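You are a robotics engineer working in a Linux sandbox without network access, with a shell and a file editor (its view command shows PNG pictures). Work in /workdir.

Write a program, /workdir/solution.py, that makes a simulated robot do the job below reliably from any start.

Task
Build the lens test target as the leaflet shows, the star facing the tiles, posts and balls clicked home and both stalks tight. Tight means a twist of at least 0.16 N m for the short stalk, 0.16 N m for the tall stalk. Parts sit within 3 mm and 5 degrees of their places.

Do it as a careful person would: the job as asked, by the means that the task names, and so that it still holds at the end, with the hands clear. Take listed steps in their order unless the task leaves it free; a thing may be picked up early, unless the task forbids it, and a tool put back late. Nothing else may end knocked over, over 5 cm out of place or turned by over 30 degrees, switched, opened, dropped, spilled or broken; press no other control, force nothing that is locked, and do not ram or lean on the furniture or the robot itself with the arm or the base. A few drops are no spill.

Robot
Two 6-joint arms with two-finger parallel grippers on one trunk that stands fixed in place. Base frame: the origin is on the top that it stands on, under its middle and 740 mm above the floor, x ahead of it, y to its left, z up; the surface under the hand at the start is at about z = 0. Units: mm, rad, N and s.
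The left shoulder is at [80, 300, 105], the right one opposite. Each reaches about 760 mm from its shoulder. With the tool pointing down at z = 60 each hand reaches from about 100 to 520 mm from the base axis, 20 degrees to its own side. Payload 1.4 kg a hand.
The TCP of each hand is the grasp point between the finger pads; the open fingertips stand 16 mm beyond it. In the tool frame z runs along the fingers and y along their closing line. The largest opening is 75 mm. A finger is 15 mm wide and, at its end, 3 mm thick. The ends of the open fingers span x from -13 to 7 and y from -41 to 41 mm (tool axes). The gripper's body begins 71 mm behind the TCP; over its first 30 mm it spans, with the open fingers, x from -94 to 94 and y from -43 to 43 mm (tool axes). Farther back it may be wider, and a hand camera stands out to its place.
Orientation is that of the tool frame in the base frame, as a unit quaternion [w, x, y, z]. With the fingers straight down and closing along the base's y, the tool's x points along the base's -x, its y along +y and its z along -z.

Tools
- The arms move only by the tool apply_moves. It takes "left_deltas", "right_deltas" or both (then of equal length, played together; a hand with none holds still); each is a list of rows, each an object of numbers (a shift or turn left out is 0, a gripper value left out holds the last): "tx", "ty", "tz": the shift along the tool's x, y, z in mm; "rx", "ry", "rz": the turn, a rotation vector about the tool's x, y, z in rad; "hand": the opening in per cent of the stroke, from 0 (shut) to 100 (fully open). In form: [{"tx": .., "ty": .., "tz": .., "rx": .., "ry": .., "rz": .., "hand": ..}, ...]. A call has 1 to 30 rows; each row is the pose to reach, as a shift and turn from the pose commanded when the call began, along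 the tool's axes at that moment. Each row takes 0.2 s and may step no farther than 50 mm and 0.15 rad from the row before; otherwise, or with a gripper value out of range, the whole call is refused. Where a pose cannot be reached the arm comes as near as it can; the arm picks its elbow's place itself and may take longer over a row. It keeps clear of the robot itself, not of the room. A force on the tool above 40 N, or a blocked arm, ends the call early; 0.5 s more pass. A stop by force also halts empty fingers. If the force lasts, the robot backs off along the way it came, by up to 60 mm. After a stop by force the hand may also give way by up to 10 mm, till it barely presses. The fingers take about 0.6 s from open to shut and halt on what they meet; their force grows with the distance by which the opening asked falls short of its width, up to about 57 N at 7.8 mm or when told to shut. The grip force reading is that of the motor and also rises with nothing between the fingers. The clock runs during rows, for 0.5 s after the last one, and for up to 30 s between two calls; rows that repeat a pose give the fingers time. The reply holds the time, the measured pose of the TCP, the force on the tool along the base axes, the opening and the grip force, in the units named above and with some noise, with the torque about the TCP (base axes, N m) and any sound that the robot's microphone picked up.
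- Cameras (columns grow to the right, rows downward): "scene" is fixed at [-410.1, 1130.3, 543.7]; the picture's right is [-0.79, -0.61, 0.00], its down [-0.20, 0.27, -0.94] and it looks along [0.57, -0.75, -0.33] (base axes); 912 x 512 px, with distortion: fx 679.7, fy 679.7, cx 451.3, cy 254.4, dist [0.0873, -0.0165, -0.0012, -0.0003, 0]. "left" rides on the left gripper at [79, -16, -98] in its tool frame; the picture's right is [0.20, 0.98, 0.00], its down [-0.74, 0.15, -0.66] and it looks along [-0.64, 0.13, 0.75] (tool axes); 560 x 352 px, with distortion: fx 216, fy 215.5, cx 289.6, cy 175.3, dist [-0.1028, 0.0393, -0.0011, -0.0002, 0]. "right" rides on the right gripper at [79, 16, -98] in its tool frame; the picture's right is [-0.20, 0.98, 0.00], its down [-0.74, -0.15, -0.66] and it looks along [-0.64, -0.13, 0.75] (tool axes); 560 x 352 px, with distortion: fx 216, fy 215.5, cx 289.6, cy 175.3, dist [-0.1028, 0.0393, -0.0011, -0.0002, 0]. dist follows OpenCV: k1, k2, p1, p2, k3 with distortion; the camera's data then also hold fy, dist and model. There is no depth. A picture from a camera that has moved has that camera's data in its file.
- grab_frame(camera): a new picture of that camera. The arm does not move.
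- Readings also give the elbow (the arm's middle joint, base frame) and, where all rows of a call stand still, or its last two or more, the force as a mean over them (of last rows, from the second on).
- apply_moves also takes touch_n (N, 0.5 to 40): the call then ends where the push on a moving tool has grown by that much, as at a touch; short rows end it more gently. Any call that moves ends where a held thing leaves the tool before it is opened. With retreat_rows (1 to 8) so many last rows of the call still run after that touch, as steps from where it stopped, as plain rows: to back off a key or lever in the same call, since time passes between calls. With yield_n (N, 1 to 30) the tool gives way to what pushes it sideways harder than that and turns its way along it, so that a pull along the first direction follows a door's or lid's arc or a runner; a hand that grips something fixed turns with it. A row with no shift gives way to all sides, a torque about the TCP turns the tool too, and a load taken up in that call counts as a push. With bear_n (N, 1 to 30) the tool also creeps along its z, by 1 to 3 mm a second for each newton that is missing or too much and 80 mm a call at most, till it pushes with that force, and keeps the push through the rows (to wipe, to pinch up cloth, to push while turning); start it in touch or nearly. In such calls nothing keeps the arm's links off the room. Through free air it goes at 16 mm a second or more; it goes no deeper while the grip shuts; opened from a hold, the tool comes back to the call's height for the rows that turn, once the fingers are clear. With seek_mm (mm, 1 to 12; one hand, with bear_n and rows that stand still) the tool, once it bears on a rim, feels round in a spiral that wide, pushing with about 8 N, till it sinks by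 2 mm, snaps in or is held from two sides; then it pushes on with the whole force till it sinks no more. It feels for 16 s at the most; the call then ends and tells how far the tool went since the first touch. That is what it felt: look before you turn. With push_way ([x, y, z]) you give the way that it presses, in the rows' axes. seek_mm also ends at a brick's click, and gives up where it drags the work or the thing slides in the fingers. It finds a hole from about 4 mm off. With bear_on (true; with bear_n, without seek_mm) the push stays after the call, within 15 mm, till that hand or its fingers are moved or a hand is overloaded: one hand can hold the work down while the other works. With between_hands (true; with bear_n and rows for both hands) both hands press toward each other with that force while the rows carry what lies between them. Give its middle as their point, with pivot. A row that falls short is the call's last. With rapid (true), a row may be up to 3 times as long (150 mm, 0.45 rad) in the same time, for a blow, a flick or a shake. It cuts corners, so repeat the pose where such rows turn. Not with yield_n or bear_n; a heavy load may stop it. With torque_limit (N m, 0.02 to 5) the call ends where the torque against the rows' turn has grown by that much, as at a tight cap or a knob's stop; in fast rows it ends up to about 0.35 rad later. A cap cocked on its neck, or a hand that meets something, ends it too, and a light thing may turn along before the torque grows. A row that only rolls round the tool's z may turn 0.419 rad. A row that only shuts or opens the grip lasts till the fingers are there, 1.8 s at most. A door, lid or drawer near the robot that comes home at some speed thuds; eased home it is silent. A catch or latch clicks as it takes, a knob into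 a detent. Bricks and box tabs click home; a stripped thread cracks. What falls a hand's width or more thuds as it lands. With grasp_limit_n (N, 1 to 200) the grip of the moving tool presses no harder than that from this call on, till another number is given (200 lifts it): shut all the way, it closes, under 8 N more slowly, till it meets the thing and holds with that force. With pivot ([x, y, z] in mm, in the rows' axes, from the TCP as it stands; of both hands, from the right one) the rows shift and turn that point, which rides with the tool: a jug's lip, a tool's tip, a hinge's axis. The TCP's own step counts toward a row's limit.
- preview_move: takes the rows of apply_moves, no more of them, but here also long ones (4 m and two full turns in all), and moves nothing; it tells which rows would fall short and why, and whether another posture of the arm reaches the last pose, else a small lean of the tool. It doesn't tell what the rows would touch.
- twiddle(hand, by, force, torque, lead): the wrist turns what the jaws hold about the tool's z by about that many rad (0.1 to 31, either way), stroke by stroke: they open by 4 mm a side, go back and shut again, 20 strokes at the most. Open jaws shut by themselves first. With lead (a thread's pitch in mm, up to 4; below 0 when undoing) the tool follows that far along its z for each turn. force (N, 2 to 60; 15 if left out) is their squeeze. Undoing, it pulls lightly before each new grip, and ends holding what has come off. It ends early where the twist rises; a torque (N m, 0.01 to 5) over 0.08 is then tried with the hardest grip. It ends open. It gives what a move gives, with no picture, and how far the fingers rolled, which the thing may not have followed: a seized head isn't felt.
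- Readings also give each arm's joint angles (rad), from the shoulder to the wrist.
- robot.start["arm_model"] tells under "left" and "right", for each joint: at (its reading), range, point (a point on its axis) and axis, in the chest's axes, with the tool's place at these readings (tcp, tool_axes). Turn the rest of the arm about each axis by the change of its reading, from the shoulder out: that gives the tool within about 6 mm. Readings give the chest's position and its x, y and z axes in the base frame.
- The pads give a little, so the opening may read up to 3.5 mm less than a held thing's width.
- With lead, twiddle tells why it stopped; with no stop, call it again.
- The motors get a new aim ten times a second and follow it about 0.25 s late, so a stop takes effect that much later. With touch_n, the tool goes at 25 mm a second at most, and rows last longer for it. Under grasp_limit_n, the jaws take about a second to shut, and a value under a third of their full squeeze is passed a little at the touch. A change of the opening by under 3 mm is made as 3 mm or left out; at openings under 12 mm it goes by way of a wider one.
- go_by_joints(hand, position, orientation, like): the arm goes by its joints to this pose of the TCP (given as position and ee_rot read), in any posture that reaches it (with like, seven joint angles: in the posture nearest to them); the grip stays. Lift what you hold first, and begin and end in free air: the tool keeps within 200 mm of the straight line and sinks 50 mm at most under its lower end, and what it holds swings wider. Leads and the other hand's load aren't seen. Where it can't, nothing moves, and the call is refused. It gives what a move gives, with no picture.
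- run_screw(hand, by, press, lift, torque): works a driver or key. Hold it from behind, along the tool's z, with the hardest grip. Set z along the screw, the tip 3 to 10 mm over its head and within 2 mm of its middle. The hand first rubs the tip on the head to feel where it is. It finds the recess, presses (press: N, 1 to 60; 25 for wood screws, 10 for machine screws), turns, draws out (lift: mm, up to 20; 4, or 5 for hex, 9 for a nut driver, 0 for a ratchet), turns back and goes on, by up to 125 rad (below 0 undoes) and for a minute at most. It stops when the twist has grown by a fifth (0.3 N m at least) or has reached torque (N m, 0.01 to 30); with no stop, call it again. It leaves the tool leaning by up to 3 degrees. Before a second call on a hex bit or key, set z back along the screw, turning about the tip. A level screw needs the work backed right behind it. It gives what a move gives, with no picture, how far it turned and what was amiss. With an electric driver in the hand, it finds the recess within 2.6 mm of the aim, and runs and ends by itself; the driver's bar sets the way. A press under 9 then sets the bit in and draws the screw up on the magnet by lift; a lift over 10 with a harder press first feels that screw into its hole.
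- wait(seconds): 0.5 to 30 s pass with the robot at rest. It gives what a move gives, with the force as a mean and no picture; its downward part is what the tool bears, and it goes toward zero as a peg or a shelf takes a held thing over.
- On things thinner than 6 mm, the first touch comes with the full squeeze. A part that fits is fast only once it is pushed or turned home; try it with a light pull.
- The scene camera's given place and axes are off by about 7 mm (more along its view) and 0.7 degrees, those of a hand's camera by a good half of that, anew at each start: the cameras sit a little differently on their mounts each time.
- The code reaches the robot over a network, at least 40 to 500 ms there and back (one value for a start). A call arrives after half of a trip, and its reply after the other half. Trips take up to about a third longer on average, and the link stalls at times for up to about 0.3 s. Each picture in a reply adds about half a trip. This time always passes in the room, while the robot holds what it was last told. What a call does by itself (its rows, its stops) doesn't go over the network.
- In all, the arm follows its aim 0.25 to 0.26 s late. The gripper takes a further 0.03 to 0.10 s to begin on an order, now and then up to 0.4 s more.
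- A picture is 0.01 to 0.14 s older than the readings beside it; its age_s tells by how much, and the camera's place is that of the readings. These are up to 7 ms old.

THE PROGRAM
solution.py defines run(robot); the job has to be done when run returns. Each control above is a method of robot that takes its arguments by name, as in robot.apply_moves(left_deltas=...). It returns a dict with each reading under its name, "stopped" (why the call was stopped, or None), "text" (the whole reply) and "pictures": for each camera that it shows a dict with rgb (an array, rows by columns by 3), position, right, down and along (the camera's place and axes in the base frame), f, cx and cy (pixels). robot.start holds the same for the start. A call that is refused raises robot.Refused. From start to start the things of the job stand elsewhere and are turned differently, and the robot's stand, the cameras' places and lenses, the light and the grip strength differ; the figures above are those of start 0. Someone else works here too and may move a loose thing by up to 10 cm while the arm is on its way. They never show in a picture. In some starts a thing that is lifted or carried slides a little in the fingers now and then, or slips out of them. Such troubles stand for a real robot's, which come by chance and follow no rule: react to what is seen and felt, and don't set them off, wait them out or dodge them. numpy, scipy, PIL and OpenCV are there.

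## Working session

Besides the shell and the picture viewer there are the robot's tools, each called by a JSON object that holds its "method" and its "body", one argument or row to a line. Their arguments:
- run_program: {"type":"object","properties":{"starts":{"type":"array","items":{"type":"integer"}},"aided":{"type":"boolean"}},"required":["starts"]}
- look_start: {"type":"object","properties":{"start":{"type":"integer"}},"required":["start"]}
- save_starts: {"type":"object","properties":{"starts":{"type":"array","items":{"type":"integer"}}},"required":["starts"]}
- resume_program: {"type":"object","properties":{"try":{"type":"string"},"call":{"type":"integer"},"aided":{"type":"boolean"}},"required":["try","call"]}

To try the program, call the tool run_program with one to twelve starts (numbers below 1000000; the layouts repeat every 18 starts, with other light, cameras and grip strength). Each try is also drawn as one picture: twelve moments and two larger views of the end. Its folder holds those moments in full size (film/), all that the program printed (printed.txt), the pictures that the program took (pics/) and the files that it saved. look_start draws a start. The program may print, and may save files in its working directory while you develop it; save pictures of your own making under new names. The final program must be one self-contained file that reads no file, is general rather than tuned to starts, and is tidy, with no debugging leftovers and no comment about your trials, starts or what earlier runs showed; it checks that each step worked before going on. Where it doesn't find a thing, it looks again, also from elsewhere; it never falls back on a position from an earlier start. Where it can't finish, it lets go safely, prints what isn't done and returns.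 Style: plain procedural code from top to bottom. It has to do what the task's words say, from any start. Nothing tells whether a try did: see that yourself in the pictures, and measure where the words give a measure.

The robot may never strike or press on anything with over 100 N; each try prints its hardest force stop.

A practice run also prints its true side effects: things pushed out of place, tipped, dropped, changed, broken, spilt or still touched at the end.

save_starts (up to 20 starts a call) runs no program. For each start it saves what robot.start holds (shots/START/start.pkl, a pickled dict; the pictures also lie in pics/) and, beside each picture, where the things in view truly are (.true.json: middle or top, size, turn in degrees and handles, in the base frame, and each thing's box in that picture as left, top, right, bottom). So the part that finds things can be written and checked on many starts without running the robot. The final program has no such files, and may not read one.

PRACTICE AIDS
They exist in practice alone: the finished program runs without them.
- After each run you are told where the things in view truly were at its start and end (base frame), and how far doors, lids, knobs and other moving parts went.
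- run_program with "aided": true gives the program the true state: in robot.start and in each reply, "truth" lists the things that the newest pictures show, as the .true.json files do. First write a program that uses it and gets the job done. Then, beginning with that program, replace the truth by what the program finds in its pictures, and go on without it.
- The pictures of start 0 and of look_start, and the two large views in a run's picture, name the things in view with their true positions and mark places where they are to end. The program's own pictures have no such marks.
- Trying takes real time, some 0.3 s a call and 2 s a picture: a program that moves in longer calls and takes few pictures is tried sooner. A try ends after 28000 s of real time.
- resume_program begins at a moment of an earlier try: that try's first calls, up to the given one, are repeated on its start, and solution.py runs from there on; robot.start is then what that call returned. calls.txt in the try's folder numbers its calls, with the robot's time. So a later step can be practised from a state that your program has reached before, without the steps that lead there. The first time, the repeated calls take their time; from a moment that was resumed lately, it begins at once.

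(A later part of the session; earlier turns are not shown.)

```bash
cd /workdir/src; cat 40_vision.py 50_calibration.py 55_clearance.py 60_motion.py
```

```text
# ---------------------------------------------------------------- fitting shapes to pictures

def make_view(picture):
    axes = np.array([picture["right"], picture["down"], picture["along"]]).T
    return Record(rgb=np.asarray(picture["rgb"], np.uint8), at=pose(picture["position"], Rotation.from_matrix(axes).as_matrix()),
                  lens=np.array([picture["f"], picture.get("fy", picture["f"]), picture["cx"], picture["cy"]], float),
                  bend=np.asarray(picture.get("dist", np.zeros(5)), float), screens=[])


def pixels(view, flat):
    """Pixels of points on the camera's plane at distance 1."""
    k1, k2, p1, p2, k3 = view.bend
    x, y = flat[..., 0], flat[..., 1]
    square = x * x + y * y
    gain = 1 + square * (k1 + square * (k2 + square * k3)) + 2 * (p1 * y + p2 * x)
    return np.stack([x * gain + p2 * square, y * gain + p1 * square], -1) * view.lens[:2] + view.lens[2:]


def project(view, points, border=4):
    """Pixels of points, and which of them lie in the picture."""
    local = (points - view.at[:3, 3]) @ view.at[:3, :3]
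    flat = np.clip(local[..., :2] / np.maximum(local[..., 2:], 1), -2, 2)
    spots = pixels(view, flat)
    size = np.array(view.rgb.shape[1::-1])
    return spots, (local[..., 2] > 15) & ((spots > border) & (spots < size - 1 - border)).all(-1)


def read_at(image, spots):
    """An image's values at any array of pixels."""
    flat = spots.reshape(-1, 2).astype(np.float32)
    padded = np.resize(flat, (len(flat) // 1024 + 1, 1024, 2)) if len(flat) else np.zeros((1, 1, 2), np.float32)
    values = cv2.remap(image, padded, None, cv2.INTER_LINEAR, borderMode=cv2.BORDER_REPLICATE)
    return values.reshape((-1,) + image.shape[2:])[:len(flat)].reshape(spots.shape[:-1] + image.shape[2:]).astype(np.float32)


def unscreened(view, points, screens, grow=1.0):
    """Which points the camera sees past the screens (pairs of shape and pose)."""
    seen = np.ones(len(points), bool)
    for form, at in screens if len(points) else ():
        back = inverse(at)
        seen &= ~screened(form, carry(back, view.at[:3, 3]), carry(back, points), grow)
    return seen


def seen_edges(view, form, at, screens=()):
    """The edge points of a shape that a view should show, in the shape's frame."""
    eye = carry(inverse(at), view.at[:3, 3])
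    points, ways, shades, contour = outline(form, eye, view.lens[0])
    keep = np.flatnonzero(project(view, carry(at, points))[1])
    if len(form.solids) > 1 and len(keep):
        keep = keep[~screened(form, eye, eye + (points[keep] - eye) * (3 if form.silhouette else 1), -0.25)]
    keep = keep[unscreened(view, carry(at, points[keep]), view.screens + list(screens))]
    return points[keep], ways[keep], shades[keep], contour[keep]


def find_edges(view, points, ways, shades, reach):
    """Searches across each expected edge. Gives the normal of the plane through the camera and the edge found,
    scaled so that it measures pixels, and a weight for how clear that edge is."""
    rot, focal = view.at[:3, :3], view.lens[0]
    local, ways = (points - view.at[:3, 3]) @ rot, ways @ rot
    flat = local[:, :2] / local[:, 2:]
    along = unit(ways[:, :2] - flat * ways[:, 2:])
    across = np.c_[-along[:, 1], along[:, 0]]
    offsets = np.arange(-reach - 1.5, reach + 1.51, 0.5)
    grid = across[:, None, None] * offsets[:, None, None] + along[:, None, None] * np.array([-1.2, 0, 1.2])[:, None]
    profile = read_at(view.rgb, pixels(view, flat[:, None, None] + grid / focal)).mean(2)
    slope = (profile[:, 4:] + profile[:, 3:-1] - profile[:, 1:-3] - profile[:, :-4]) / 2
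    strength = np.where(shades[:, None] != 0, np.maximum(slope.mean(2) * shades[:, None], 0), np.sqrt((slope ** 2).mean(2)))
    middle, offsets = strength[:, 1:-1], offsets[3:-3]
    merit = ((middle >= strength[:, :-2]) & (middle > strength[:, 2:])) * np.sqrt(middle) * np.exp(-(offsets / reach) ** 2 / 1.3)
    best, index = merit.argmax(1), np.arange(len(points))
    before, peak, after = (strength[index, best + k] for k in range(3))
    found = offsets[best] + np.clip(0.25 * (before - after) / np.minimum(before - 2 * peak + after, -1e-6), -0.5, 0.5)
    normals = np.c_[across, -(across * flat).sum(1) - found / focal] * focal / local[:, 2:]
    return normals @ rot.T, (merit.max(1) > 0) * np.clip((peak - 2.5) / 7, 0, 1)


def belief(shift, angle):
    """The information of a pose known to so many mm and degrees along the outer axes."""
    return np.diag(1 / np.r_[np.ones(3) * shift, np.ones(3) * angle * DEG] ** 2)


def carried_over(lever):
    """Turns a small step of a pose into the step at a point that lies a lever away."""
    return np.block([[np.eye(3), np.cross(lever, np.eye(3))], [np.zeros((3, 3)), np.eye(3)]])


EDGE_NOISE = 0.7


def fit_shape(form, at, views, reaches, prior, anchor=None, screens=(), slack=0.01):
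    """Moves a shape until its edges meet those in the views, searching by each of the reaches (pixels) in turn.

    The prior ties its middle to the anchor (its first pose, if none is given); slack is how far each camera may lie off.
    The result holds the pose, the information won, the number of edge points in view and the share that was met."""
    anchor = at if anchor is None else anchor
    offsets = np.zeros((len(views), 3))
    result = Record(at=at, info=np.zeros((6, 6)), count=0, support=0.0)
    for reach in reaches:
        looks = []
        for view, offset in zip(views, offsets):
            points, ways, shades, _ = seen_edges(view, form, shifted(at, offset), screens)
            if len(points) > 3:
                normals, weights = find_edges(view, carry(at, points) + offset, ways @ at[:3, :3].T, shades, reach)
                looks.append((points, normals, normals @ view.at[:3, 3], weights, offset))
        if not looks:
            return result
        if form.round_z:
            axis = np.r_[0, 0, 0, at[:3, 2]]
            anchor = pose(anchor[:3, 3], swing(at[:3, 2], anchor[:3, 2]) @ at[:3, :3])
        for _ in range(3):
            lever = carried_over(at[:3, :3] @ form.centre)
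            tie = lever.T @ prior @ lever + (1e8 * np.outer(axis, axis) if form.round_z else 0)
            pull = lever.T @ prior @ gap(anchor @ pose(form.centre), at @ pose(form.centre))
            info, met, updates = 0, [], []
            for points, normals, levels, weights, offset in looks:
                levers = points @ at[:3, :3].T
                misses = ((levers + at[:3, 3] + offset) * normals).sum(1) - levels
                slopes = np.c_[normals, np.cross(levers, normals)]
                trusted = slopes.T * weights / (1 + (2.5 * misses / reach) ** 2) ** 2 / EDGE_NOISE ** 2
                own, push = trusted @ slopes, -trusted @ misses
                give = np.linalg.inv(own[:3, :3] + np.eye(3) / slack ** 2)
                free = give @ (push[:3] - offset / slack ** 2)
                info, pull = info + own - own[:, :3] @ give @ own[:3], pull + push - own[:, :3] @ free
                met.extend(weights * np.exp(-(misses / 0.9) ** 2))
                updates.append((offset, free, give @ own[:3]))
            step = np.linalg.solve(info + tie, pull)
            at = nudge(at, step)
            for offset, free, coupling in updates:
                offset += free - coupling @ step
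        result = Record(at=at, info=info, count=len(met), support=np.mean(met))
    return result


def fits(form, starts, views, reaches, prior, anchor=None, screens=()):
    """The best supported of the fits from several first poses."""
    results = [fit_shape(form, at, views, reaches, prior, anchor, screens) for at in starts]
    return max(results, key=lambda result: result.support)


# ---------------------------------------------------------------- calibrating the arms

def camera_pose(arm, joints, play):
    return true_tool(arm, joints, play) @ arm.mount


ARM_NOISE = np.linalg.inv(belief(0.4, 0.1))


def calibrate(arm):
    """Finds the faults of an arm's readings that best explain its sightings of the base."""
    for _ in range(3):
        info, pull = np.diag(FAULT_SPREAD ** -2.0), -arm.fault / FAULT_SPREAD ** 2
        for sight in arm.sightings:
            camera = camera_pose(arm, sight.joints, sight.play)
            miss = gap(sight.base, camera @ sight.seen)
            lever = carried_over(sight.base[:3, 3] - camera[:3, 3])
            trust = np.linalg.inv(sight.noise + lever @ ARM_NOISE @ lever.T)
            trust = trust / (1 + miss @ trust @ miss / 40)
            slopes = fault_slopes(arm, sight.joints, sight.play, sight.base[:3, 3])
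            info, pull = info + slopes.T @ trust @ slopes, pull + slopes.T @ trust @ miss
        arm.doubt = np.linalg.inv(info)
        arm.fault = arm.fault + arm.doubt @ pull


# ---------------------------------------------------------------- keeping clear

def finger_spheres():
    spheres = []
    for z in (14, 8, 1, -6, -13, -22, -32, -43, -54, -65):
        back, outer = 0.884 * z - 19.8, np.interp(z, (-54, -12, 15), (25.2, 7.5, 2.7))
        for x in np.linspace(6, back, 2 + int(-back / 14)):
            spheres += [(x, y, z, np.interp(z, (-50, 0), (3.5, 1))) for y in (0, outer)]
    return np.array(spheres)


FINGER_SPHERES = finger_spheres()
BODY_SPHERES = np.array([(x, y, z, 11) for x in (-1, -22, -44, -66, -85) for y in (-36, -18, 0, 18, 36) for z in (-75,)]
                        + [(x, y, -90, 14) for x in (-14, -76) for y in (-32, 0, 32)]
                        + [(-44, 0, z, 36) for z in (-110, -140, -170)]
                        + [(x, 0, z, 15) for x, z in ((0, -130), (22, -125), (44, -118), (62, -112))], float)
PEDESTAL = shape([drum([(0, 45), (135, 45)]), block((-40, 40), (-105, 105), (0, 6), spacing=500)])
POLE = shape([drum([(0, 52), (75, 52)]), solid(np.vstack([ring(30, 70, count=8), ring(30, 900, (-120, 0), 8)]), spacing=500)])


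def hand_spheres(hand, width, load=None):
    """Rows of centre and radius that cover the gripper and its load (a shape and its pose), in the tool frame."""
    finger = FINGER_SPHERES + [0, width / 2, 0, 0]
    spheres = [finger, finger * [1, -1, 1, 1], BODY_SPHERES, [(84, -16 * SIDE[hand], -105, 24)]]
    return np.vstack(spheres + ([] if load is None else [part_spheres(*load)]))


def part_spheres(form, at):
    cells = np.unique(np.floor(form.point / 9 + 0.01), axis=0, return_index=True)[1]
    spheres = np.vstack([np.c_[form.point, form.bevel][cells]] + [np.r_[s.corners[0], s.bevel] for s in form.solids if s.ball])
    return np.c_[carry(at, spheres[:, :3]), spheres[:, 3]]


LINK_RADII = np.array([44, 44, 48, 48, 38, 38, 38, 40])


def link_centres(hand, joints):
    points = arm_chain(hand, joints)[1]
    shares = np.array([[0.6, 0.4, 0, 0], [0.3, 0.7, 0, 0], [0, 1, 0, 0], [0, 0.8, 0.2, 0], [0, 0.6, 0.4, 0],
                       [0, 0.4, 0.6, 0], [0, 0.2, 0.8, 0], [0, 0, 1, 0]])
    return shares @ points[..., 1:5, :]


def distances(form, points, far):
    """How far points in a shape's frame lie outside it, up to far."""
    result = np.full(len(points), float(far))
    near = np.flatnonzero(((points > form.low - far) & (points < form.high + far)).all(1))
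    for piece in form.solids if len(near) else ():
        close = near[((points[near] > piece.low - far) & (points[near] < piece.high + far)).all(1)]
        if piece.ball:
            outside = np.linalg.norm(points[close] - piece.corners[0], axis=1) - piece.bevel
        else:
            outside = (points[close] @ piece.planes[:, :3].T + piece.planes[:, 3]).max(1)
        result[close] = np.minimum(result[close], outside)
    return result


def room(centres, radii, obstacles, enough=25):
    """The least gap between each set of spheres and the obstacles (pairs of shape and pose), up to enough."""
    flat, far = centres.reshape(-1, 3), enough + radii.max()
    least = np.full(len(flat), float(far))
    middle = (flat.min(0) + flat.max(0)) / 2
    spread = np.linalg.norm(flat.max(0) - middle)
    for form, at in obstacles:
        if np.linalg.norm(carry(at, form.centre) - middle) < spread + form.radius + far:
            least = np.minimum(least, distances(form, carry(inverse(at), flat), far))
    return np.minimum((least.reshape(centres.shape[:-1]) - radii).min(-1), enough)


def arm_room(arm, joints, spheres, obstacles, enough=25):
    """The least gap that the arm and the spheres on its tool keep from the obstacles and from the upper arm."""
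    tool, points, _ = arm_chain(arm.name, joints)
    upper = unit(points[..., 2:3, :] - points[..., 1:2, :])
    away = carry(tool, spheres[:, :3]) - points[..., 1:2, :]
    away -= upper * np.clip((away * upper).sum(-1, keepdims=True), 0, 264)
    own = (np.linalg.norm(away, axis=-1) - spheres[:, 3] - 45).min(-1)
    hand = room(carry(true_tool(arm, joints), spheres[:, :3]), spheres[:, 3], obstacles, enough)
    return np.minimum(np.minimum(own, hand), room(link_centres(arm.name, joints), LINK_RADII, obstacles, enough))


def tool_now(arm):
    return true_tool(arm, arm.joints, arm.play)


def held_pose(arm):
    return tool_now(arm) @ arm.grasp


def arm_shapes(arm):
    """An arm as pairs of shape and pose: its links, then its gripper."""
    wrist = np.array([(-44, 0, -165, 44), (-44, 0, -115, 46), (0, 0, -128, 18), (35, 0, -122, 20), (84, -16 * SIDE[arm.name], -105, 30)])
    links = [globe(centre, radius) for centre, radius in zip(link_centres(arm.name, arm.joints), LINK_RADII)]
    gripper = fingers(arm.name, arm.width).solids + [globe(sphere[:3], sphere[3]) for sphere in wrist]
    return [(shape(links), np.eye(4)), (shape(gripper), tool_now(arm))]


def loose_things(world, without=None):
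    return [(part.form, part.at) for part in world.parts if part.at is not None and part is not without]


def obstacles_for(world, arm, without=None):
    other = world.arms[OTHER[arm.name]]
    load = [(other.load.form, held_pose(other))] if other.load and other.load is not without else []
    return world.floors + world.fixtures + loose_things(world, without) + load + arm_shapes(other)


# ---------------------------------------------------------------- moving

ROW_KEYS = ("tx", "ty", "tz", "rx", "ry", "rz")
STROKE = 75.0
PLAY = 0.002
# Joints of the right arm (the left mirrors them) that keep it out of the way, and that hold its hand high over its side.
PARKED = np.array([-1.2, -0.6, 2.0, 1.2, 0.0, 0.0])
RAISED = np.array([0.1, -0.5, 1.8, 1.2, 0.0, 0.0])


def mirrored(hand, joints):
    return joints * np.array([-SIDE[hand], 1, 1, 1, -SIDE[hand], -SIDE[hand]])


def take_up_play(arm, first_joint):
    arm.play = float(np.clip(arm.play + (first_joint - arm.joints[0]) / PLAY, -1, 1))


def note(world, reply):
    """Keeps the readings of a reply."""
    for arm in world.arms.values():
        joints = read_joints(arm.name, reply)
        take_up_play(arm, joints[0])
        arm.joints, arm.width, arm.force = joints, reply[arm.name + "_width"], np.array(reply[arm.name + "_force"])
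    return reply


def send(world, arm, path, opening=None, **options):
    """One call that takes the arm through rows of joints."""
    local = inverse(arm_chain(arm.name, arm.joints)[0]) @ arm_chain(arm.name, np.asarray(path))[0]
    rows = [dict(zip(ROW_KEYS, step.tolist())) for step in gap(local, np.eye(4))]
    if opening is not None:
        rows = [dict(row, hand=float(np.clip(100 * opening / STROKE, 0, 100))) for row in rows]
    return note(world, world.robot.apply_moves(**{arm.name + "_deltas": rows}, **options))


def glide(world, arm, goal, pace=14, opening=None, **options):
    """Takes the tool straight to a true pose."""
    start = tool_now(arm)
    step = gap(goal, start)
    count = int(max(np.linalg.norm(step[:3]) / pace, np.linalg.norm(step[3:]) / 0.08)) + 1
    tools = nudge(start, np.linspace(0, 1, count + 1)[1:, None] * step)
    swivel = joints_for(arm, goal, arm.play)[0][0] - arm.joints[0]
    joints, margin = joints_for(arm, tools, np.clip(arm.play + 4 * swivel / PLAY, -1, 1))
    if margin.min() < -0.02 or count > 30:
        raise Failed(f"the {arm.name} arm does not reach there")
    return send(world, arm, joints, opening, **options)


def settle(world, arm, goal, within=0.6, point=np.zeros(3)):
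    """Corrects the soft arm until a point on the tool lies so near to where that tool pose has it."""
    for _ in range(5):
        miss = gap(goal @ pose(point), tool_now(arm) @ pose(point))
        trace("  settle", miss[:3], miss[3:] / DEG)  # dev
        if np.linalg.norm(miss * [1, 1, 0.5, 40, 40, 40]) < within:
            return
        glide(world, arm, nudge(tool_now(arm), 0.65 * gap(goal, tool_now(arm))))


def set_fingers(world, arm, opening):
    return send(world, arm, [arm.joints], opening)


def bear(world, arm, force, rows=4, **options):
    """Presses straight down with a force."""
    return send(world, arm, [arm.joints] * rows, bear_n=force, push_way=(-tool_now(arm)[2, :3]).tolist(), **options)


def spaced(arm, curve, pace):
    """Rows along a dense curve of joints that start and end gently; pace is the longest step in mm."""
    tools = arm_chain(arm.name, curve)[0]
    steps = gap(tools[1:], tools[:-1])
    effort = np.max([np.linalg.norm(steps[:, :3], axis=1) / pace, np.linalg.norm(steps[:, 3:], axis=1) / 0.135,
                     np.abs(np.diff(curve, axis=0)).max(1) / 0.2], 0)
    done = np.r_[0, np.cumsum(effort + 1e-9)]
    count = int(np.ceil(done[-1])) + (2 if done[-1] > 1 else 0)
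    strides = np.minimum(1, 0.45 * np.minimum(np.arange(count) + 1, count - np.arange(count)))
    while strides.sum() < done[-1] and count > 1:
        strides = np.insert(strides, count // 2, 1)
    marks = np.cumsum(strides) / strides.sum() * done[-1]
    return np.stack([np.interp(marks, done, column) for column in curve.T], -1)


def follow(world, arm, curve, opening=None, pace=42):
    """Follows a curve of joints through free air."""
    rows = spaced(arm, curve, pace)
    for part in np.array_split(rows, 1 + (len(rows) - 1) // 22):
        reply = send(world, arm, part, opening)
        miss = gap(arm_chain(arm.name, part[-1])[0], arm_chain(arm.name, arm.joints)[0])
        if reply["stopped"] or np.linalg.norm(miss[:3]) > 20 or np.linalg.norm(miss[3:]) > 0.15:
            raise Failed(f"the {arm.name} arm was held up ({reply['stopped'] or 'it fell short'})")


def bezier(corners, count):
    share = np.linspace(0, 1, count)[:, None]
    return np.hstack([(1 - share) ** 3, 3 * share * (1 - share) ** 2, 3 * share ** 2 * (1 - share), share ** 3]) @ corners


def within_range(joints):
    return np.clip(joints, JOINT_LOW + 0.05, JOINT_HIGH - 0.05)


def displaced(arm, joints, shift):
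    return within_range(arm_solve(arm.name, shifted(arm_chain(arm.name, joints)[0], shift))[0])


def way_out(arm, joints, spheres, obstacles):
    """The direction, from straight up to straight back, in which the hand best gets clear."""
    back = -arm_chain(arm.name, joints)[0][:3, 2]
    ways = unit(np.array([EZ, EZ + back, back]))
    rows = displaced(arm, joints, ways[:, None] * np.array([10, 20, 35, 55])[:, None])
    return ways[np.argmax(arm_room(arm, rows, spheres, obstacles, 16).sum(1) - [0, 0.5, 1])]


def route(world, arm, start, goal, spheres, obstacles):
    """A curve of joints that keeps well clear, but for its ends, or None."""
    first, last = arm_room(arm, np.array([start, goal]), spheres, obstacles)
    leave, arrive = (way_out(arm, joints, spheres, obstacles) for joints in (start, goal))
    bends = [(0, 0, 0.33), (50, 50, 0.2), (90, 90, 0), (160, 160, 0.1), (160, 40, 0), (40, 160, 0), (160, 160, 0), (260, 260, 0)]
    best, best_spare = None, -6.0
    for attempt in range(80):
        rise, fall, share = bends[attempt % len(bends)]
        middle = np.array([displaced(arm, start + share * (goal - start), rise * leave),
                           displaced(arm, goal + share * (start - goal), fall * arrive)])
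        if attempt >= len(bends):
            middle += world.dice.normal(size=(2, 6)) * [0.3, 0.3, 0.3, 0.5, 0.5, 0.6] * attempt / 60
        curve = bezier(np.vstack([start, within_range(middle), goal]), 200)
        rows = spaced(arm, curve, 10)
        ways = np.cumsum(np.linalg.norm(np.diff(arm_chain(arm.name, np.vstack([start, rows]))[0][:, :3, 3], axis=0), axis=1))
        wanted = np.minimum(16, np.minimum(first + 0.15 * ways, last + 0.15 * (ways[-1] - ways)) - 1.5)
        gaps = arm_room(arm, rows, spheres, obstacles)
        spare = (gaps - wanted).min()
        if spare > best_spare and gaps.min() > min(first, last, 5) - 2 and np.abs(curve[:, 4]).max() < 1.4:
            best, best_spare = curve, spare
        if best_spare >= 0:
            break
    return best


def travel(world, arm, goal, opening=None):
    """Takes an arm, with what it holds, to these joints round all known things, if need be by way of a higher pose."""
    load, obstacles = arm.load and (arm.load.form, arm.grasp), obstacles_for(world, arm)
    spheres = np.vstack([hand_spheres(arm.name, width, load) for width in {arm.width, opening or arm.width}])
    ends = [displaced(arm, joints, 70 * way_out(arm, joints, spheres, obstacles)) for joints in (arm.joints, goal)]
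    for stops in ([], ends[:1], ends[1:], ends, [mirrored(arm.name, RAISED)]):
        curves = []
        for start, end in itertools.pairwise([arm.joints, *stops, goal]):
            curves.append(route(world, arm, start, end, spheres, obstacles))
            if curves[-1] is None:
                break
        else:
            trace("travel", arm.name, len(stops)) if stops else None  # dev
            for curve in curves:
                follow(world, arm, curve, opening, 34 if arm.load else 42)
            return
    raise Failed(f"there is no clear way for the {arm.name} arm")
```

```bash
cd /workdir/src; cat 70_survey.py 72_base.py 74_search.py 76_find.py
```

```text
# ---------------------------------------------------------------- looking round

# Joints of the right arm (the left mirrors them) from which its camera sees all of its side of the table.
LOOKOUTS = np.array([[0.7, -0.6, 2.0, 1.3, 0.4, -0.6], [0.2, 0.2, 1.5, 1.3, 0.6, -1.6], [-0.1, 0.0, 1.6, 1.3, 0.3, -1.8],
                     [-0.6, -0.7, 2.1, 1.4, 0.5, -1.9], [-0.4, 0.1, 1.4, 1.0, -0.5, -1.9], [-1.0, 0.3, 1.3, 1.4, 0.5, -1.9],
                     [-1.7, 0.2, 1.6, 1.4, 0.9, -1.6], [-0.7, -0.7, 2.1, 1.3, -0.5, 0.9], [1.6, 0.0, 1.8, 1.4, -0.8, 1.9],
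                     [0.0, -0.4, 2.2, 1.1, -0.8, 1.9]])
UNSEEN = shape([block((-300, 900), (-900, 900), (0, 145), spacing=5000),
                solid([(x + 0.28 * z, y, z) for x in (435, 900) for y in (-900, 900) for z in (0, 330)], spacing=5000)])


def aim_view(arm, view):
    """Sets a hand camera's view where the arm's calibration puts it."""
    tool = true_tool(arm, view.joints, view.play)
    view.at = tool @ arm.mount
    view.screens = [(fingers(arm.name, view.width), tool)] + view.blockers


def snap(world, arm):
    view = make_view(world.robot.grab_frame(camera=arm.name)["pictures"][arm.name])
    view.hand, view.joints, view.play, view.width = arm.name, arm.joints, arm.play, arm.width
    view.blockers = arm_shapes(arm)[:1] + arm_shapes(world.arms[OTHER[arm.name]]) + world.trunk
    aim_view(arm, view)
    return view


def park(world, arm):
    if np.abs(arm.joints - mirrored(arm.name, PARKED)).max() > 0.1:
        travel(world, arm, mirrored(arm.name, PARKED))


def tour(world, arm):
    """Pictures from all the lookouts of one arm."""
    park(world, world.arms[OTHER[arm.name]])
    views = []
    for number, joints in enumerate(LOOKOUTS):
        travel(world, arm, mirrored(arm.name, joints), 35 if number % 3 == 0 else 13)
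        views.append(snap(world, arm))
    return views


def viewpoints(world, arm, target, near, far):
    """Joints, picked at random, from which the camera sees a point past all known things; and the camera's poses."""
    ways = unit(world.dice.normal(size=(1500, 3)) + 0.5 * EZ)
    ways[:, 2] = np.abs(ways[:, 2])
    rot = swing(EZ, -ways) @ turn(world.dice.uniform(-np.pi, np.pi, (len(ways), 1)) * EZ) @ turn(-18 * DEG * EX)
    cameras = pose(target + ways * world.dice.uniform(near, far, (len(ways), 1)), rot)
    joints, margin = joints_for(arm, cameras @ inverse(arm.mount))
    keep, obstacles = np.flatnonzero(margin > 0.12)[:200], obstacles_for(world, arm)
    keep = keep[arm_room(arm, joints[keep], hand_spheres(arm.name, 13), obstacles, 30) > 28] if len(keep) else keep
    lines = target + ways[keep, None] * np.linspace(45, near, 16)[:, None]
    keep = keep[room(lines, np.zeros(16), obstacles) > 2] if len(keep) else keep
    return joints[keep], cameras[keep]


def new_world(robot):
    trunk = [(POLE, np.eye(4))] + [(PEDESTAL, pose(arm_foot(hand))) for hand in SIDE]
    arms = {hand: Record(name=hand, fault=np.zeros(len(FAULT_SPREAD)), mount=camera_mount(hand), sightings=[], load=None,
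                         grasp=None, joints=read_joints(hand, robot.start), play=0.0) for hand in SIDE}
    world = Record(robot=robot, arms=arms, trunk=trunk, fixtures=trunk, floors=[(UNSEEN, np.eye(4))],
                   parts=new_parts(), dice=np.random.default_rng(1))
    note(world, robot.start)
    return world


def rise(world):
    """Leans both arms back, which lifts the hands straight off whatever they stand over."""
    for arm in world.arms.values():
        lean = np.clip(arm.joints[1] + 0.6, 0, 0.4) * np.eye(6)[1]
        follow(world, arm, np.linspace(arm.joints, arm.joints - lean, 20))


# ---------------------------------------------------------------- finding the base and calibrating on it

def measure_mount(arm, views):
    """Finds from the fingers' outline how the camera sits on the gripper."""
    views = [Record(**dict(vars(view), at=camera_mount(arm.name), screens=[])) for view in views]
    same = [view for view in views if abs(view.width - views[0].width) < 0.5][:3]
    anchor, prior = np.eye(4), belief(4, 0.4)
    starts = pose(list(itertools.product((-4, 0, 4), (-3, 3), (-4, 0, 4))))
    at = fits(fingers(arm.name, views[0].width), starts, same, (12, 8, 5, 3), prior, anchor).at
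    for view in views:
        result = fit_shape(fingers(arm.name, view.width), at, [view], (3, 2), prior, anchor)
        if result.support > 0.5:
            at, anchor, prior = result.at, result.at, prior + result.info
    arm.mount = inverse(at) @ camera_mount(arm.name)


def level_grid(step, low, high):
    x, y = np.meshgrid(np.arange(low[0], high[0], step), np.arange(low[1], high[1], step), indexing="ij")
    return np.stack([x, y, 0 * x], -1).astype(float)


def tints(view, white=(0, 0), screens=()):
    """A picture as brightness against the table, redness and blueness against the white, and roughness.
    It holds NaN where the robot or the screens hide the table."""
    height, width = view.rgb.shape[:2]
    spots = np.stack(np.meshgrid(np.arange(1.5, width, 4), np.arange(1.5, height, 4)), -1)
    flat = (spots - view.lens[2:]) / view.lens[:2]
    for _ in range(4):
        flat = flat + 0.8 * (spots - pixels(view, flat)) / view.lens[:2]
    rays = np.dstack([flat, np.ones(flat.shape[:2])]).reshape(-1, 3) @ view.at[:3, :3].T
    ground = view.at[:3, 3] + rays * view.at[2, 3] / np.maximum(-rays[:, 2:], 0.1)
    clear = unscreened(view, ground, view.screens + list(screens), 2).reshape(spots.shape[:2])
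    table = clear & (np.abs(ground - [280, 0, 0]) < [340, 760, 1]).all(1).reshape(clear.shape)
    red, green, blue = cv2.split(np.log(cv2.GaussianBlur(view.rgb.astype(np.float32), (0, 0), 0.8) + 3))
    level = np.percentile(green[2::4, 2::4][table if table.any() else ~table], 65)
    rough = cv2.blur(np.abs(green - cv2.blur(green, (5, 5))), (5, 5))
    image = np.dstack([green - level, red - green - white[0], blue - green - white[1], rough]).astype(np.float32)
    image[cv2.resize(clear.astype(np.float32), (width, height)) < 0.9] = np.nan
    return image


def tints_at(view, image, points):
    spots, inside = project(view, points, 1)
    return np.where(inside[..., None], read_at(image, spots), np.nan)


def mean_seen(values, least=0.3):
    """The mean over the first axis of all that is not NaN."""
    return np.nansum(values, 0) / (np.isfinite(values).sum(0) + least)


def swept(field, points, values, yaw, step):
    """For each cell of a level field, the sum of the values times the field at the points round it."""
    cells = np.round(points[:, :2] @ turn(yaw * EZ)[:2, :2].T / step).astype(int)
    half = np.abs(cells).max()
    kernel = np.zeros((2 * half + 1, 2 * half + 1), np.float32)
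    np.add.at(kernel, tuple((cells + half).T), values)
    return cv2.filter2D(field.astype(np.float32), -1, kernel, borderType=cv2.BORDER_CONSTANT)


def plate_likeness(image):
    """The plate is darker and less red than the table and the mat."""
    return np.clip(-2 * (image[..., :1] + image[..., 1:2]), 0, 1)


def guess_base(views):
    """The place of the plate, as far as uncalibrated views tell it."""
    grid = level_grid(6, (60, -660), (660, 660)) + BASE_TOP * EZ
    dark = mean_seen(np.array([plate_likeness(tints_at(view, tints(view), grid))[..., 0] for view in views]))
    patch = level_grid(3, (-135, -185), (136, 186)).reshape(-1, 3)
    inside = (np.abs(patch[:, :2]) < BASE.high[:2]).all(1)
    yaws = np.arange(-40, 41, 4) * DEG
    scores = np.array([swept(dark, patch, np.where(inside, 1 / inside.sum(), -1 / (~inside).sum()), yaw, 6) for yaw in yaws])
    yaw, i, j = np.unravel_index(scores.argmax(), scores.shape)
    return pose(grid[i, j], turn(yaws[yaw] * EZ))


def likely_turns(view, base):
    """The few poses of the base, turned about the camera, whose outline best parts dark from light."""
    edge = BASE.solids[0].edges[::3]
    edge = edge[np.abs(edge[:, 2] + 0.4) < 0.01]
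    outward = edge[:, 6:9] * [1, 1, 0] + edge[:, 9:12] * [1, 1, 0]
    steps = itertools.product(np.arange(-0.14, 0.15, 0.02), np.arange(-0.14, 0.15, 0.02), np.arange(-0.2, 0.21, 0.04))
    poses = view.at @ pose(rot=turn(list(steps))) @ inverse(view.at) @ base
    image = plate_likeness(tints(view))
    inner, outer = (tints_at(view, image, carry(poses, edge[:, :3] + out * outward))[..., 0] for out in (-7, 14))
    return poses[np.argsort(-mean_seen((inner - outer).T, 8))[[0, 4, 12]]]


def sight_base(world, arm, view, wide=False):
    """Fits the base in one view. A good fit joins the arm's sightings."""
    aim_view(arm, view)
    prior, screens = belief(15, 3), loose_things(world)
    if len(seen_edges(view, BASE, world.base, screens)[0]) < (200 if wide else 60):
        return
    if wide:
        result = fits(BASE, likely_turns(view, world.base), [view], (10, 7, 5, 3, 2), prior)
    else:
        result = fit_shape(BASE, world.base, [view], (6, 4, 3, 2), prior, None, screens)
    if result.support > 0.45 and result.count >= 60:
        arm.sightings.append(Record(joints=view.joints, play=view.play, base=world.base, seen=inverse(view.at) @ result.at,
                                    noise=np.linalg.inv(result.info + prior)))


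def resight(world, views, wide=False):
    """Calibrates both arms anew on these views."""
    for arm in world.arms.values():
        arm.sightings = []
        for view in views:
            if view.hand == arm.name:
                sight_base(world, arm, view, wide)
        calibrate(arm)
    for view in views:
        aim_view(world.arms[view.hand], view)


def calibrate_on_base(world, views):
    """Finds the base, and with it the faults of both arms and the colour of the mat in their cameras."""
    world.base = guess_base(views)
    for wide in (True, True, False):
        resight(world, views, wide)
        drift = np.mean([gap(mounts(arm)[0] @ world.base, world.base) for arm in world.arms.values()], 0)
        world.base[:] = nudge(world.base, -drift * [1, 1, 0, 0, 0, 1])
        for arm in world.arms.values():
            calibrate(arm)
    for view in views:
        aim_view(world.arms[view.hand], view)
    mat = level_grid(10, MAT.low + 20, MAT.high - 20).reshape(-1, 3) + MAT.high[2] * EZ
    mat = carry(world.base, mat[np.abs(mat[:, 1]) > BASE.high[1] + 30])
    for arm in world.arms.values():
        arm.white = np.nanmedian(np.vstack([tints_at(view, tints(view), mat) for view in views if view.hand == arm.name]), 0)[1:3]


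# ---------------------------------------------------------------- finding the parts

CELL = 3.0
LEVELS = (7, 20, 45, 75, 100)


def floor_at(world, points):
    """The height of the table, the mat or the plate under points."""
    local = carry(inverse(world.base), points)[..., :2]
    on_mat, on_plate = (((local > form.low[:2]) & (local < form.high[:2])).all(-1) for form in (MAT, BASE))
    return np.where(on_plate, BASE_TOP, MAT_TOP * on_mat)


def known_things(world, without=None):
    """What may hide a part: pairs of shape and pose."""
    return [(form, world.base) for form in (BASE, HOLDERS, LEAFLET)] + loose_things(world, without)


def likeness(tint, colour):
    """From 0 to 1: how like a colour, and how unlike the bare mat and table, the tints are."""
    def near(name):
        mean, spread = np.array(COLOURS[name], np.float32)
        return np.exp(-((((tint - mean) / spread) ** 2).sum(-1) / 5) ** 2)

    return near(colour) * (1 - np.maximum(near("mat"), near("table")))


def tint_map(world, views, low, high, screens):
    """The median tints that the views show, past the screens, at points on some levels over the floor."""
    grid = level_grid(CELL, low, high)
    grid[..., 2] = floor_at(world, grid)
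    images, levels = [tints(view, world.arms[view.hand].white, screens) for view in views], []
    for height in LEVELS:
        rows = []
        for strip in np.array_split(grid + height * EZ, 4):
            stack = np.sort([tints_at(view, image, strip) for view, image in zip(views, images)], 0)
            count = np.isfinite(stack).sum(0, keepdims=True)
            middle = sum(np.take_along_axis(stack, index, 0)[0] for index in ((count - 1) // 2, count // 2)) / 2
            rows.append(np.where(count[0] > 1, middle, 0))
        levels.append(np.concatenate(rows))
    return Record(points=grid, tints=levels)


def resting(form, rest):
    """The tilted shape with its middle over the origin and its lowest point on z = 0."""
    lowest = min(carry(rest, piece.corners)[:, 2].min() - piece.bevel for piece in form.solids)
    return shifted(rest, -np.r_[carry(rest, form.centre)[:2], lowest])


def candidates(chart, part, count=3):
    """The poses in which the part's sections best match the map, for each way that it can lie."""
    form, found = part.form, []
    colours = sorted({piece.colour for piece in form.solids} - {None})
    fields = {colour: [likeness(tint, colour) for tint in chart.tints] for colour in colours}
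    patch = level_grid(CELL / 2, [-form.radius - 12] * 2, [form.radius + 12] * 2).reshape(-1, 3)
    for rest in (resting(form, rest) for rest in part.rests):
        local = carry(inverse(rest), np.concatenate([patch + height * EZ for height in LEVELS]))
        away, sections = distances(form, local, 20).reshape(len(LEVELS), -1), []
        for colour in colours:
            own = distances(shape([piece for piece in form.solids if piece.colour == colour]), local, 20).reshape(away.shape)
            inside, around = own < 1, (away > 6) & (own < 14)
            values = (inside / (inside.sum() + 1) - 0.6 * around / (around.sum() + 1)) / len(colours)
            sections += [(field, patch[row != 0], row[row != 0]) for field, row in zip(fields[colour], values) if row.any()]
        yaws = np.arange(0, 2 * np.pi, 7 / form.radius) if tilt(rest) > 0.1 or not form.round_z else [0]
        best, best_yaw = np.zeros((2,) + chart.points.shape[:2])
        for yaw in yaws:
            score = sum(swept(*section, yaw, CELL) for section in sections)
            best, best_yaw = np.maximum(score, best), np.where(score > best, yaw, best_yaw)
        for _ in range(count):
            cell = np.unravel_index(best.argmax(), best.shape)
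            found.append((best[cell], pose(chart.points[cell], turn(best_yaw[cell] * EZ)) @ rest))
            best[np.linalg.norm(chart.points - chart.points[cell], axis=-1) < 20] = 0
    top = max(score for score, _ in found)
    return [at for score, at in found if score > max(0.08, 0.5 * top)]


def colour_match(form, at, views, screens):
    """From 0 to 1: how well the views show the colours of the shape's solids, and show them nowhere round it."""
    matches, spills = [], [0.0]
    painted = [piece for piece in form.solids if piece.colour]
    for piece in painted:
        middle = piece.corners.mean(0)
        inner = middle + 6 * np.vstack([np.eye(3), -np.eye(3)]) if piece.ball else middle + 0.6 * (piece.corners - middle)
        others = [(shape([other]), at) for other in painted if other.colour != piece.colour]
        points, values = carry(at, inner), []
        for view in views:
            values.extend(likeness(tints_at(view, view.tint, points[unscreened(view, points, screens + others)]), piece.colour))
        matches.append((np.nansum(values) + 0.5) / (np.isfinite(values).sum() + 1))
    for view in views:
        points, ways, _, contour = seen_edges(view, form, at, screens)
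        points, ways = carry(at, points[contour]), ways[contour] @ at[:3, :3].T
        beyond = points + np.cross(ways, view.at[:3, 3] - points) * 3.5 / view.lens[0]
        tint = tints_at(view, view.tint, beyond[unscreened(view, beyond, screens + [(form, at)], 0)])
        spills.extend(np.max([likeness(tint, piece.colour) for piece in painted], 0))
    return np.mean(matches) * (1 - np.nanmean(spills)) ** 2


def best_views(world, views, form, at, screens, count):
    """The views that show a shape largest."""
    sizes = [len(seen_edges(view, form, at, screens)[0]) / np.linalg.norm(view.at[:3, 3] - carry(at, form.centre)) ** 2
             for view in views]
    chosen = [views[index] for index in np.argsort(sizes)[::-1][:count] if sizes[index] > 0.2 * max(sizes)]
    for view in chosen:
        if not hasattr(view, "tint"):
            view.tint = tints(view, world.arms[view.hand].white)
    return chosen


def rivals(world, part, at):
    """The poses that are easily mistaken for this one."""
    form, middle = part.form, carry(at, part.form.centre)
    if part.kind not in ("tile", "ball"):
        length = at[:3, np.argmax(form.high - form.low)]
        turned = [at @ spin(EZ, angle * DEG) for angle in (45, 90, 135)] if part.kind == "post" else []
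        return turned + [shifted(at, length * slide) for slide in (-15, -7, 7, 15) if abs(length[2]) < 0.7]
    spot = pose([*middle[:2], floor_at(world, middle)])
    yaws = (0, 30, 60, 90, 120, 150) if part.kind == "tile" else range(0, 360, 40)
    return [spot @ spin(EZ, yaw * DEG) @ resting(form, rest) for rest in part.rests
            for yaw in (yaws if tilt(rest) > 0.1 else yaws[:1 if form.round_z else 3])]


def appraise(world, part, starts, views, prior=belief((6, 6, 4), (5, 5, 15)), slack=1.2, rounds=3):
    """Fits a part from several first poses, then from the rivals of the best.
    Gives the result whose edges and colours agree best, with that score."""
    screens, best = known_things(world, part), Record(score=0.0)
    for _ in range(rounds):
        before = best.score
        for at in starts:
            near = best_views(world, views, part.form, at, screens, 5)
            result = fit_shape(part.form, at, near, (7, 5, 3, 2), prior, None, screens, slack)
            if result.support > best.score and room(carry(result.at, part.form.centre)[None], np.zeros(1), screens) > 0:
                result.colour = colour_match(part.form, result.at, near, screens)
                result.score = result.support * (0.2 + 0.8 * result.colour) * result.count / (result.count + 20)
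                best = result if result.score > best.score else best
        if best.score < before + 0.03 or best.score > 0.7:
            return best
        starts = rivals(world, part, best.at)
    return best


FINDING_ORDER = ("post", "chart", "ramp", "rail", "tile", "stalk", "ball")
TABLE_LOW, TABLE_HIGH = np.array([-30, -780]), np.array([600, 780])


def credible(part, result):
    """Bare steel looks much like the mat, so less is asked of a post."""
    return result.score > (0.09 if part.kind == "post" else 0.2)


def settled(world, part, at):
    """A fitted pose put down on the floor, and levelled if it nearly lies in one of the part's ways."""
    centre = pose(part.form.centre)
    for rest in part.rests:
        up = at[:3, :3] @ rest[2, :3]
        if part.form.round_z:
            up = unit(at[:3, 2] * rest[2, 2] + unit(EZ - at[:3, 2] * at[2, 2]) * np.hypot(*rest[2, :2]))
        if np.linalg.norm(up - EZ) * part.form.radius < 2.5:
            at = pose((at @ centre)[:3, 3], swing(up, EZ) @ at[:3, :3]) @ inverse(centre)
    spheres = part_spheres(part.form, at)
    return shifted(at, (floor_at(world, spheres[:, :3]) - spheres[:, 2] + spheres[:, 3]).max() * EZ)


def search(world, parts, views, low=TABLE_LOW, high=TABLE_HIGH):
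    """Looks for parts in the views of a stretch of the table. Those not found are left without a pose."""
    for part in parts:
        part.at = None
    for kind in FINDING_ORDER:
        alike = [part for part in parts if part.kind == kind]
        chart = tint_map(world, views, low, high, known_things(world)) if alike else None
        for part in alike:
            result = appraise(world, part, candidates(chart, part), views)
            part.at = settled(world, part, result.at) if credible(part, result) else None
            trace("found", part.name, result.score, result.score and result.at[:3, 3])  # dev


def in_holder(world, part):
    places = carry(world.base, [(*place, MAT.high[2]) for place in HOLDER_PLACES.values()])
    return part.name in HOLDER_PLACES and np.linalg.norm(places - part.at[:3, 3], axis=1).min() < 8


def find_in_holders(world, views):
    """The posts and the chart are first looked for in their holders on the mat."""
    held = [part for part in world.parts if part.name in HOLDER_PLACES]
    for part in held:
        part.at = world.base @ pose([*HOLDER_PLACES[part.name], MAT.high[2]])
    for part in held:
        result = appraise(world, part, [part.at @ spin(EY, lean * DEG) for lean in (-3, 3)], views, belief((3, 3, 1), 2), rounds=1)
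        part.at = result.at if credible(part, result) else None
        trace("found", part.name, result.score, result.score and result.at[:3, 3])  # dev


def take_stock(world, views):
    """Calibrates on the first views, and finds the base and the parts in them."""
    for arm in world.arms.values():
        measure_mount(arm, [view for view in views if view.hand == arm.name])
    for view in views:
        aim_view(world.arms[view.hand], view)
    calibrate_on_base(world, views)
    find_in_holders(world, views)
    resight(world, views)
    search(world, [part for part in world.parts if part.at is None], views)
    world.floors = [(TABLE, np.eye(4)), (MAT, world.base), (BASE, world.base), (HOLDERS, world.base)]
    world.fixtures = world.trunk + [(LEAFLET, world.base)]
```

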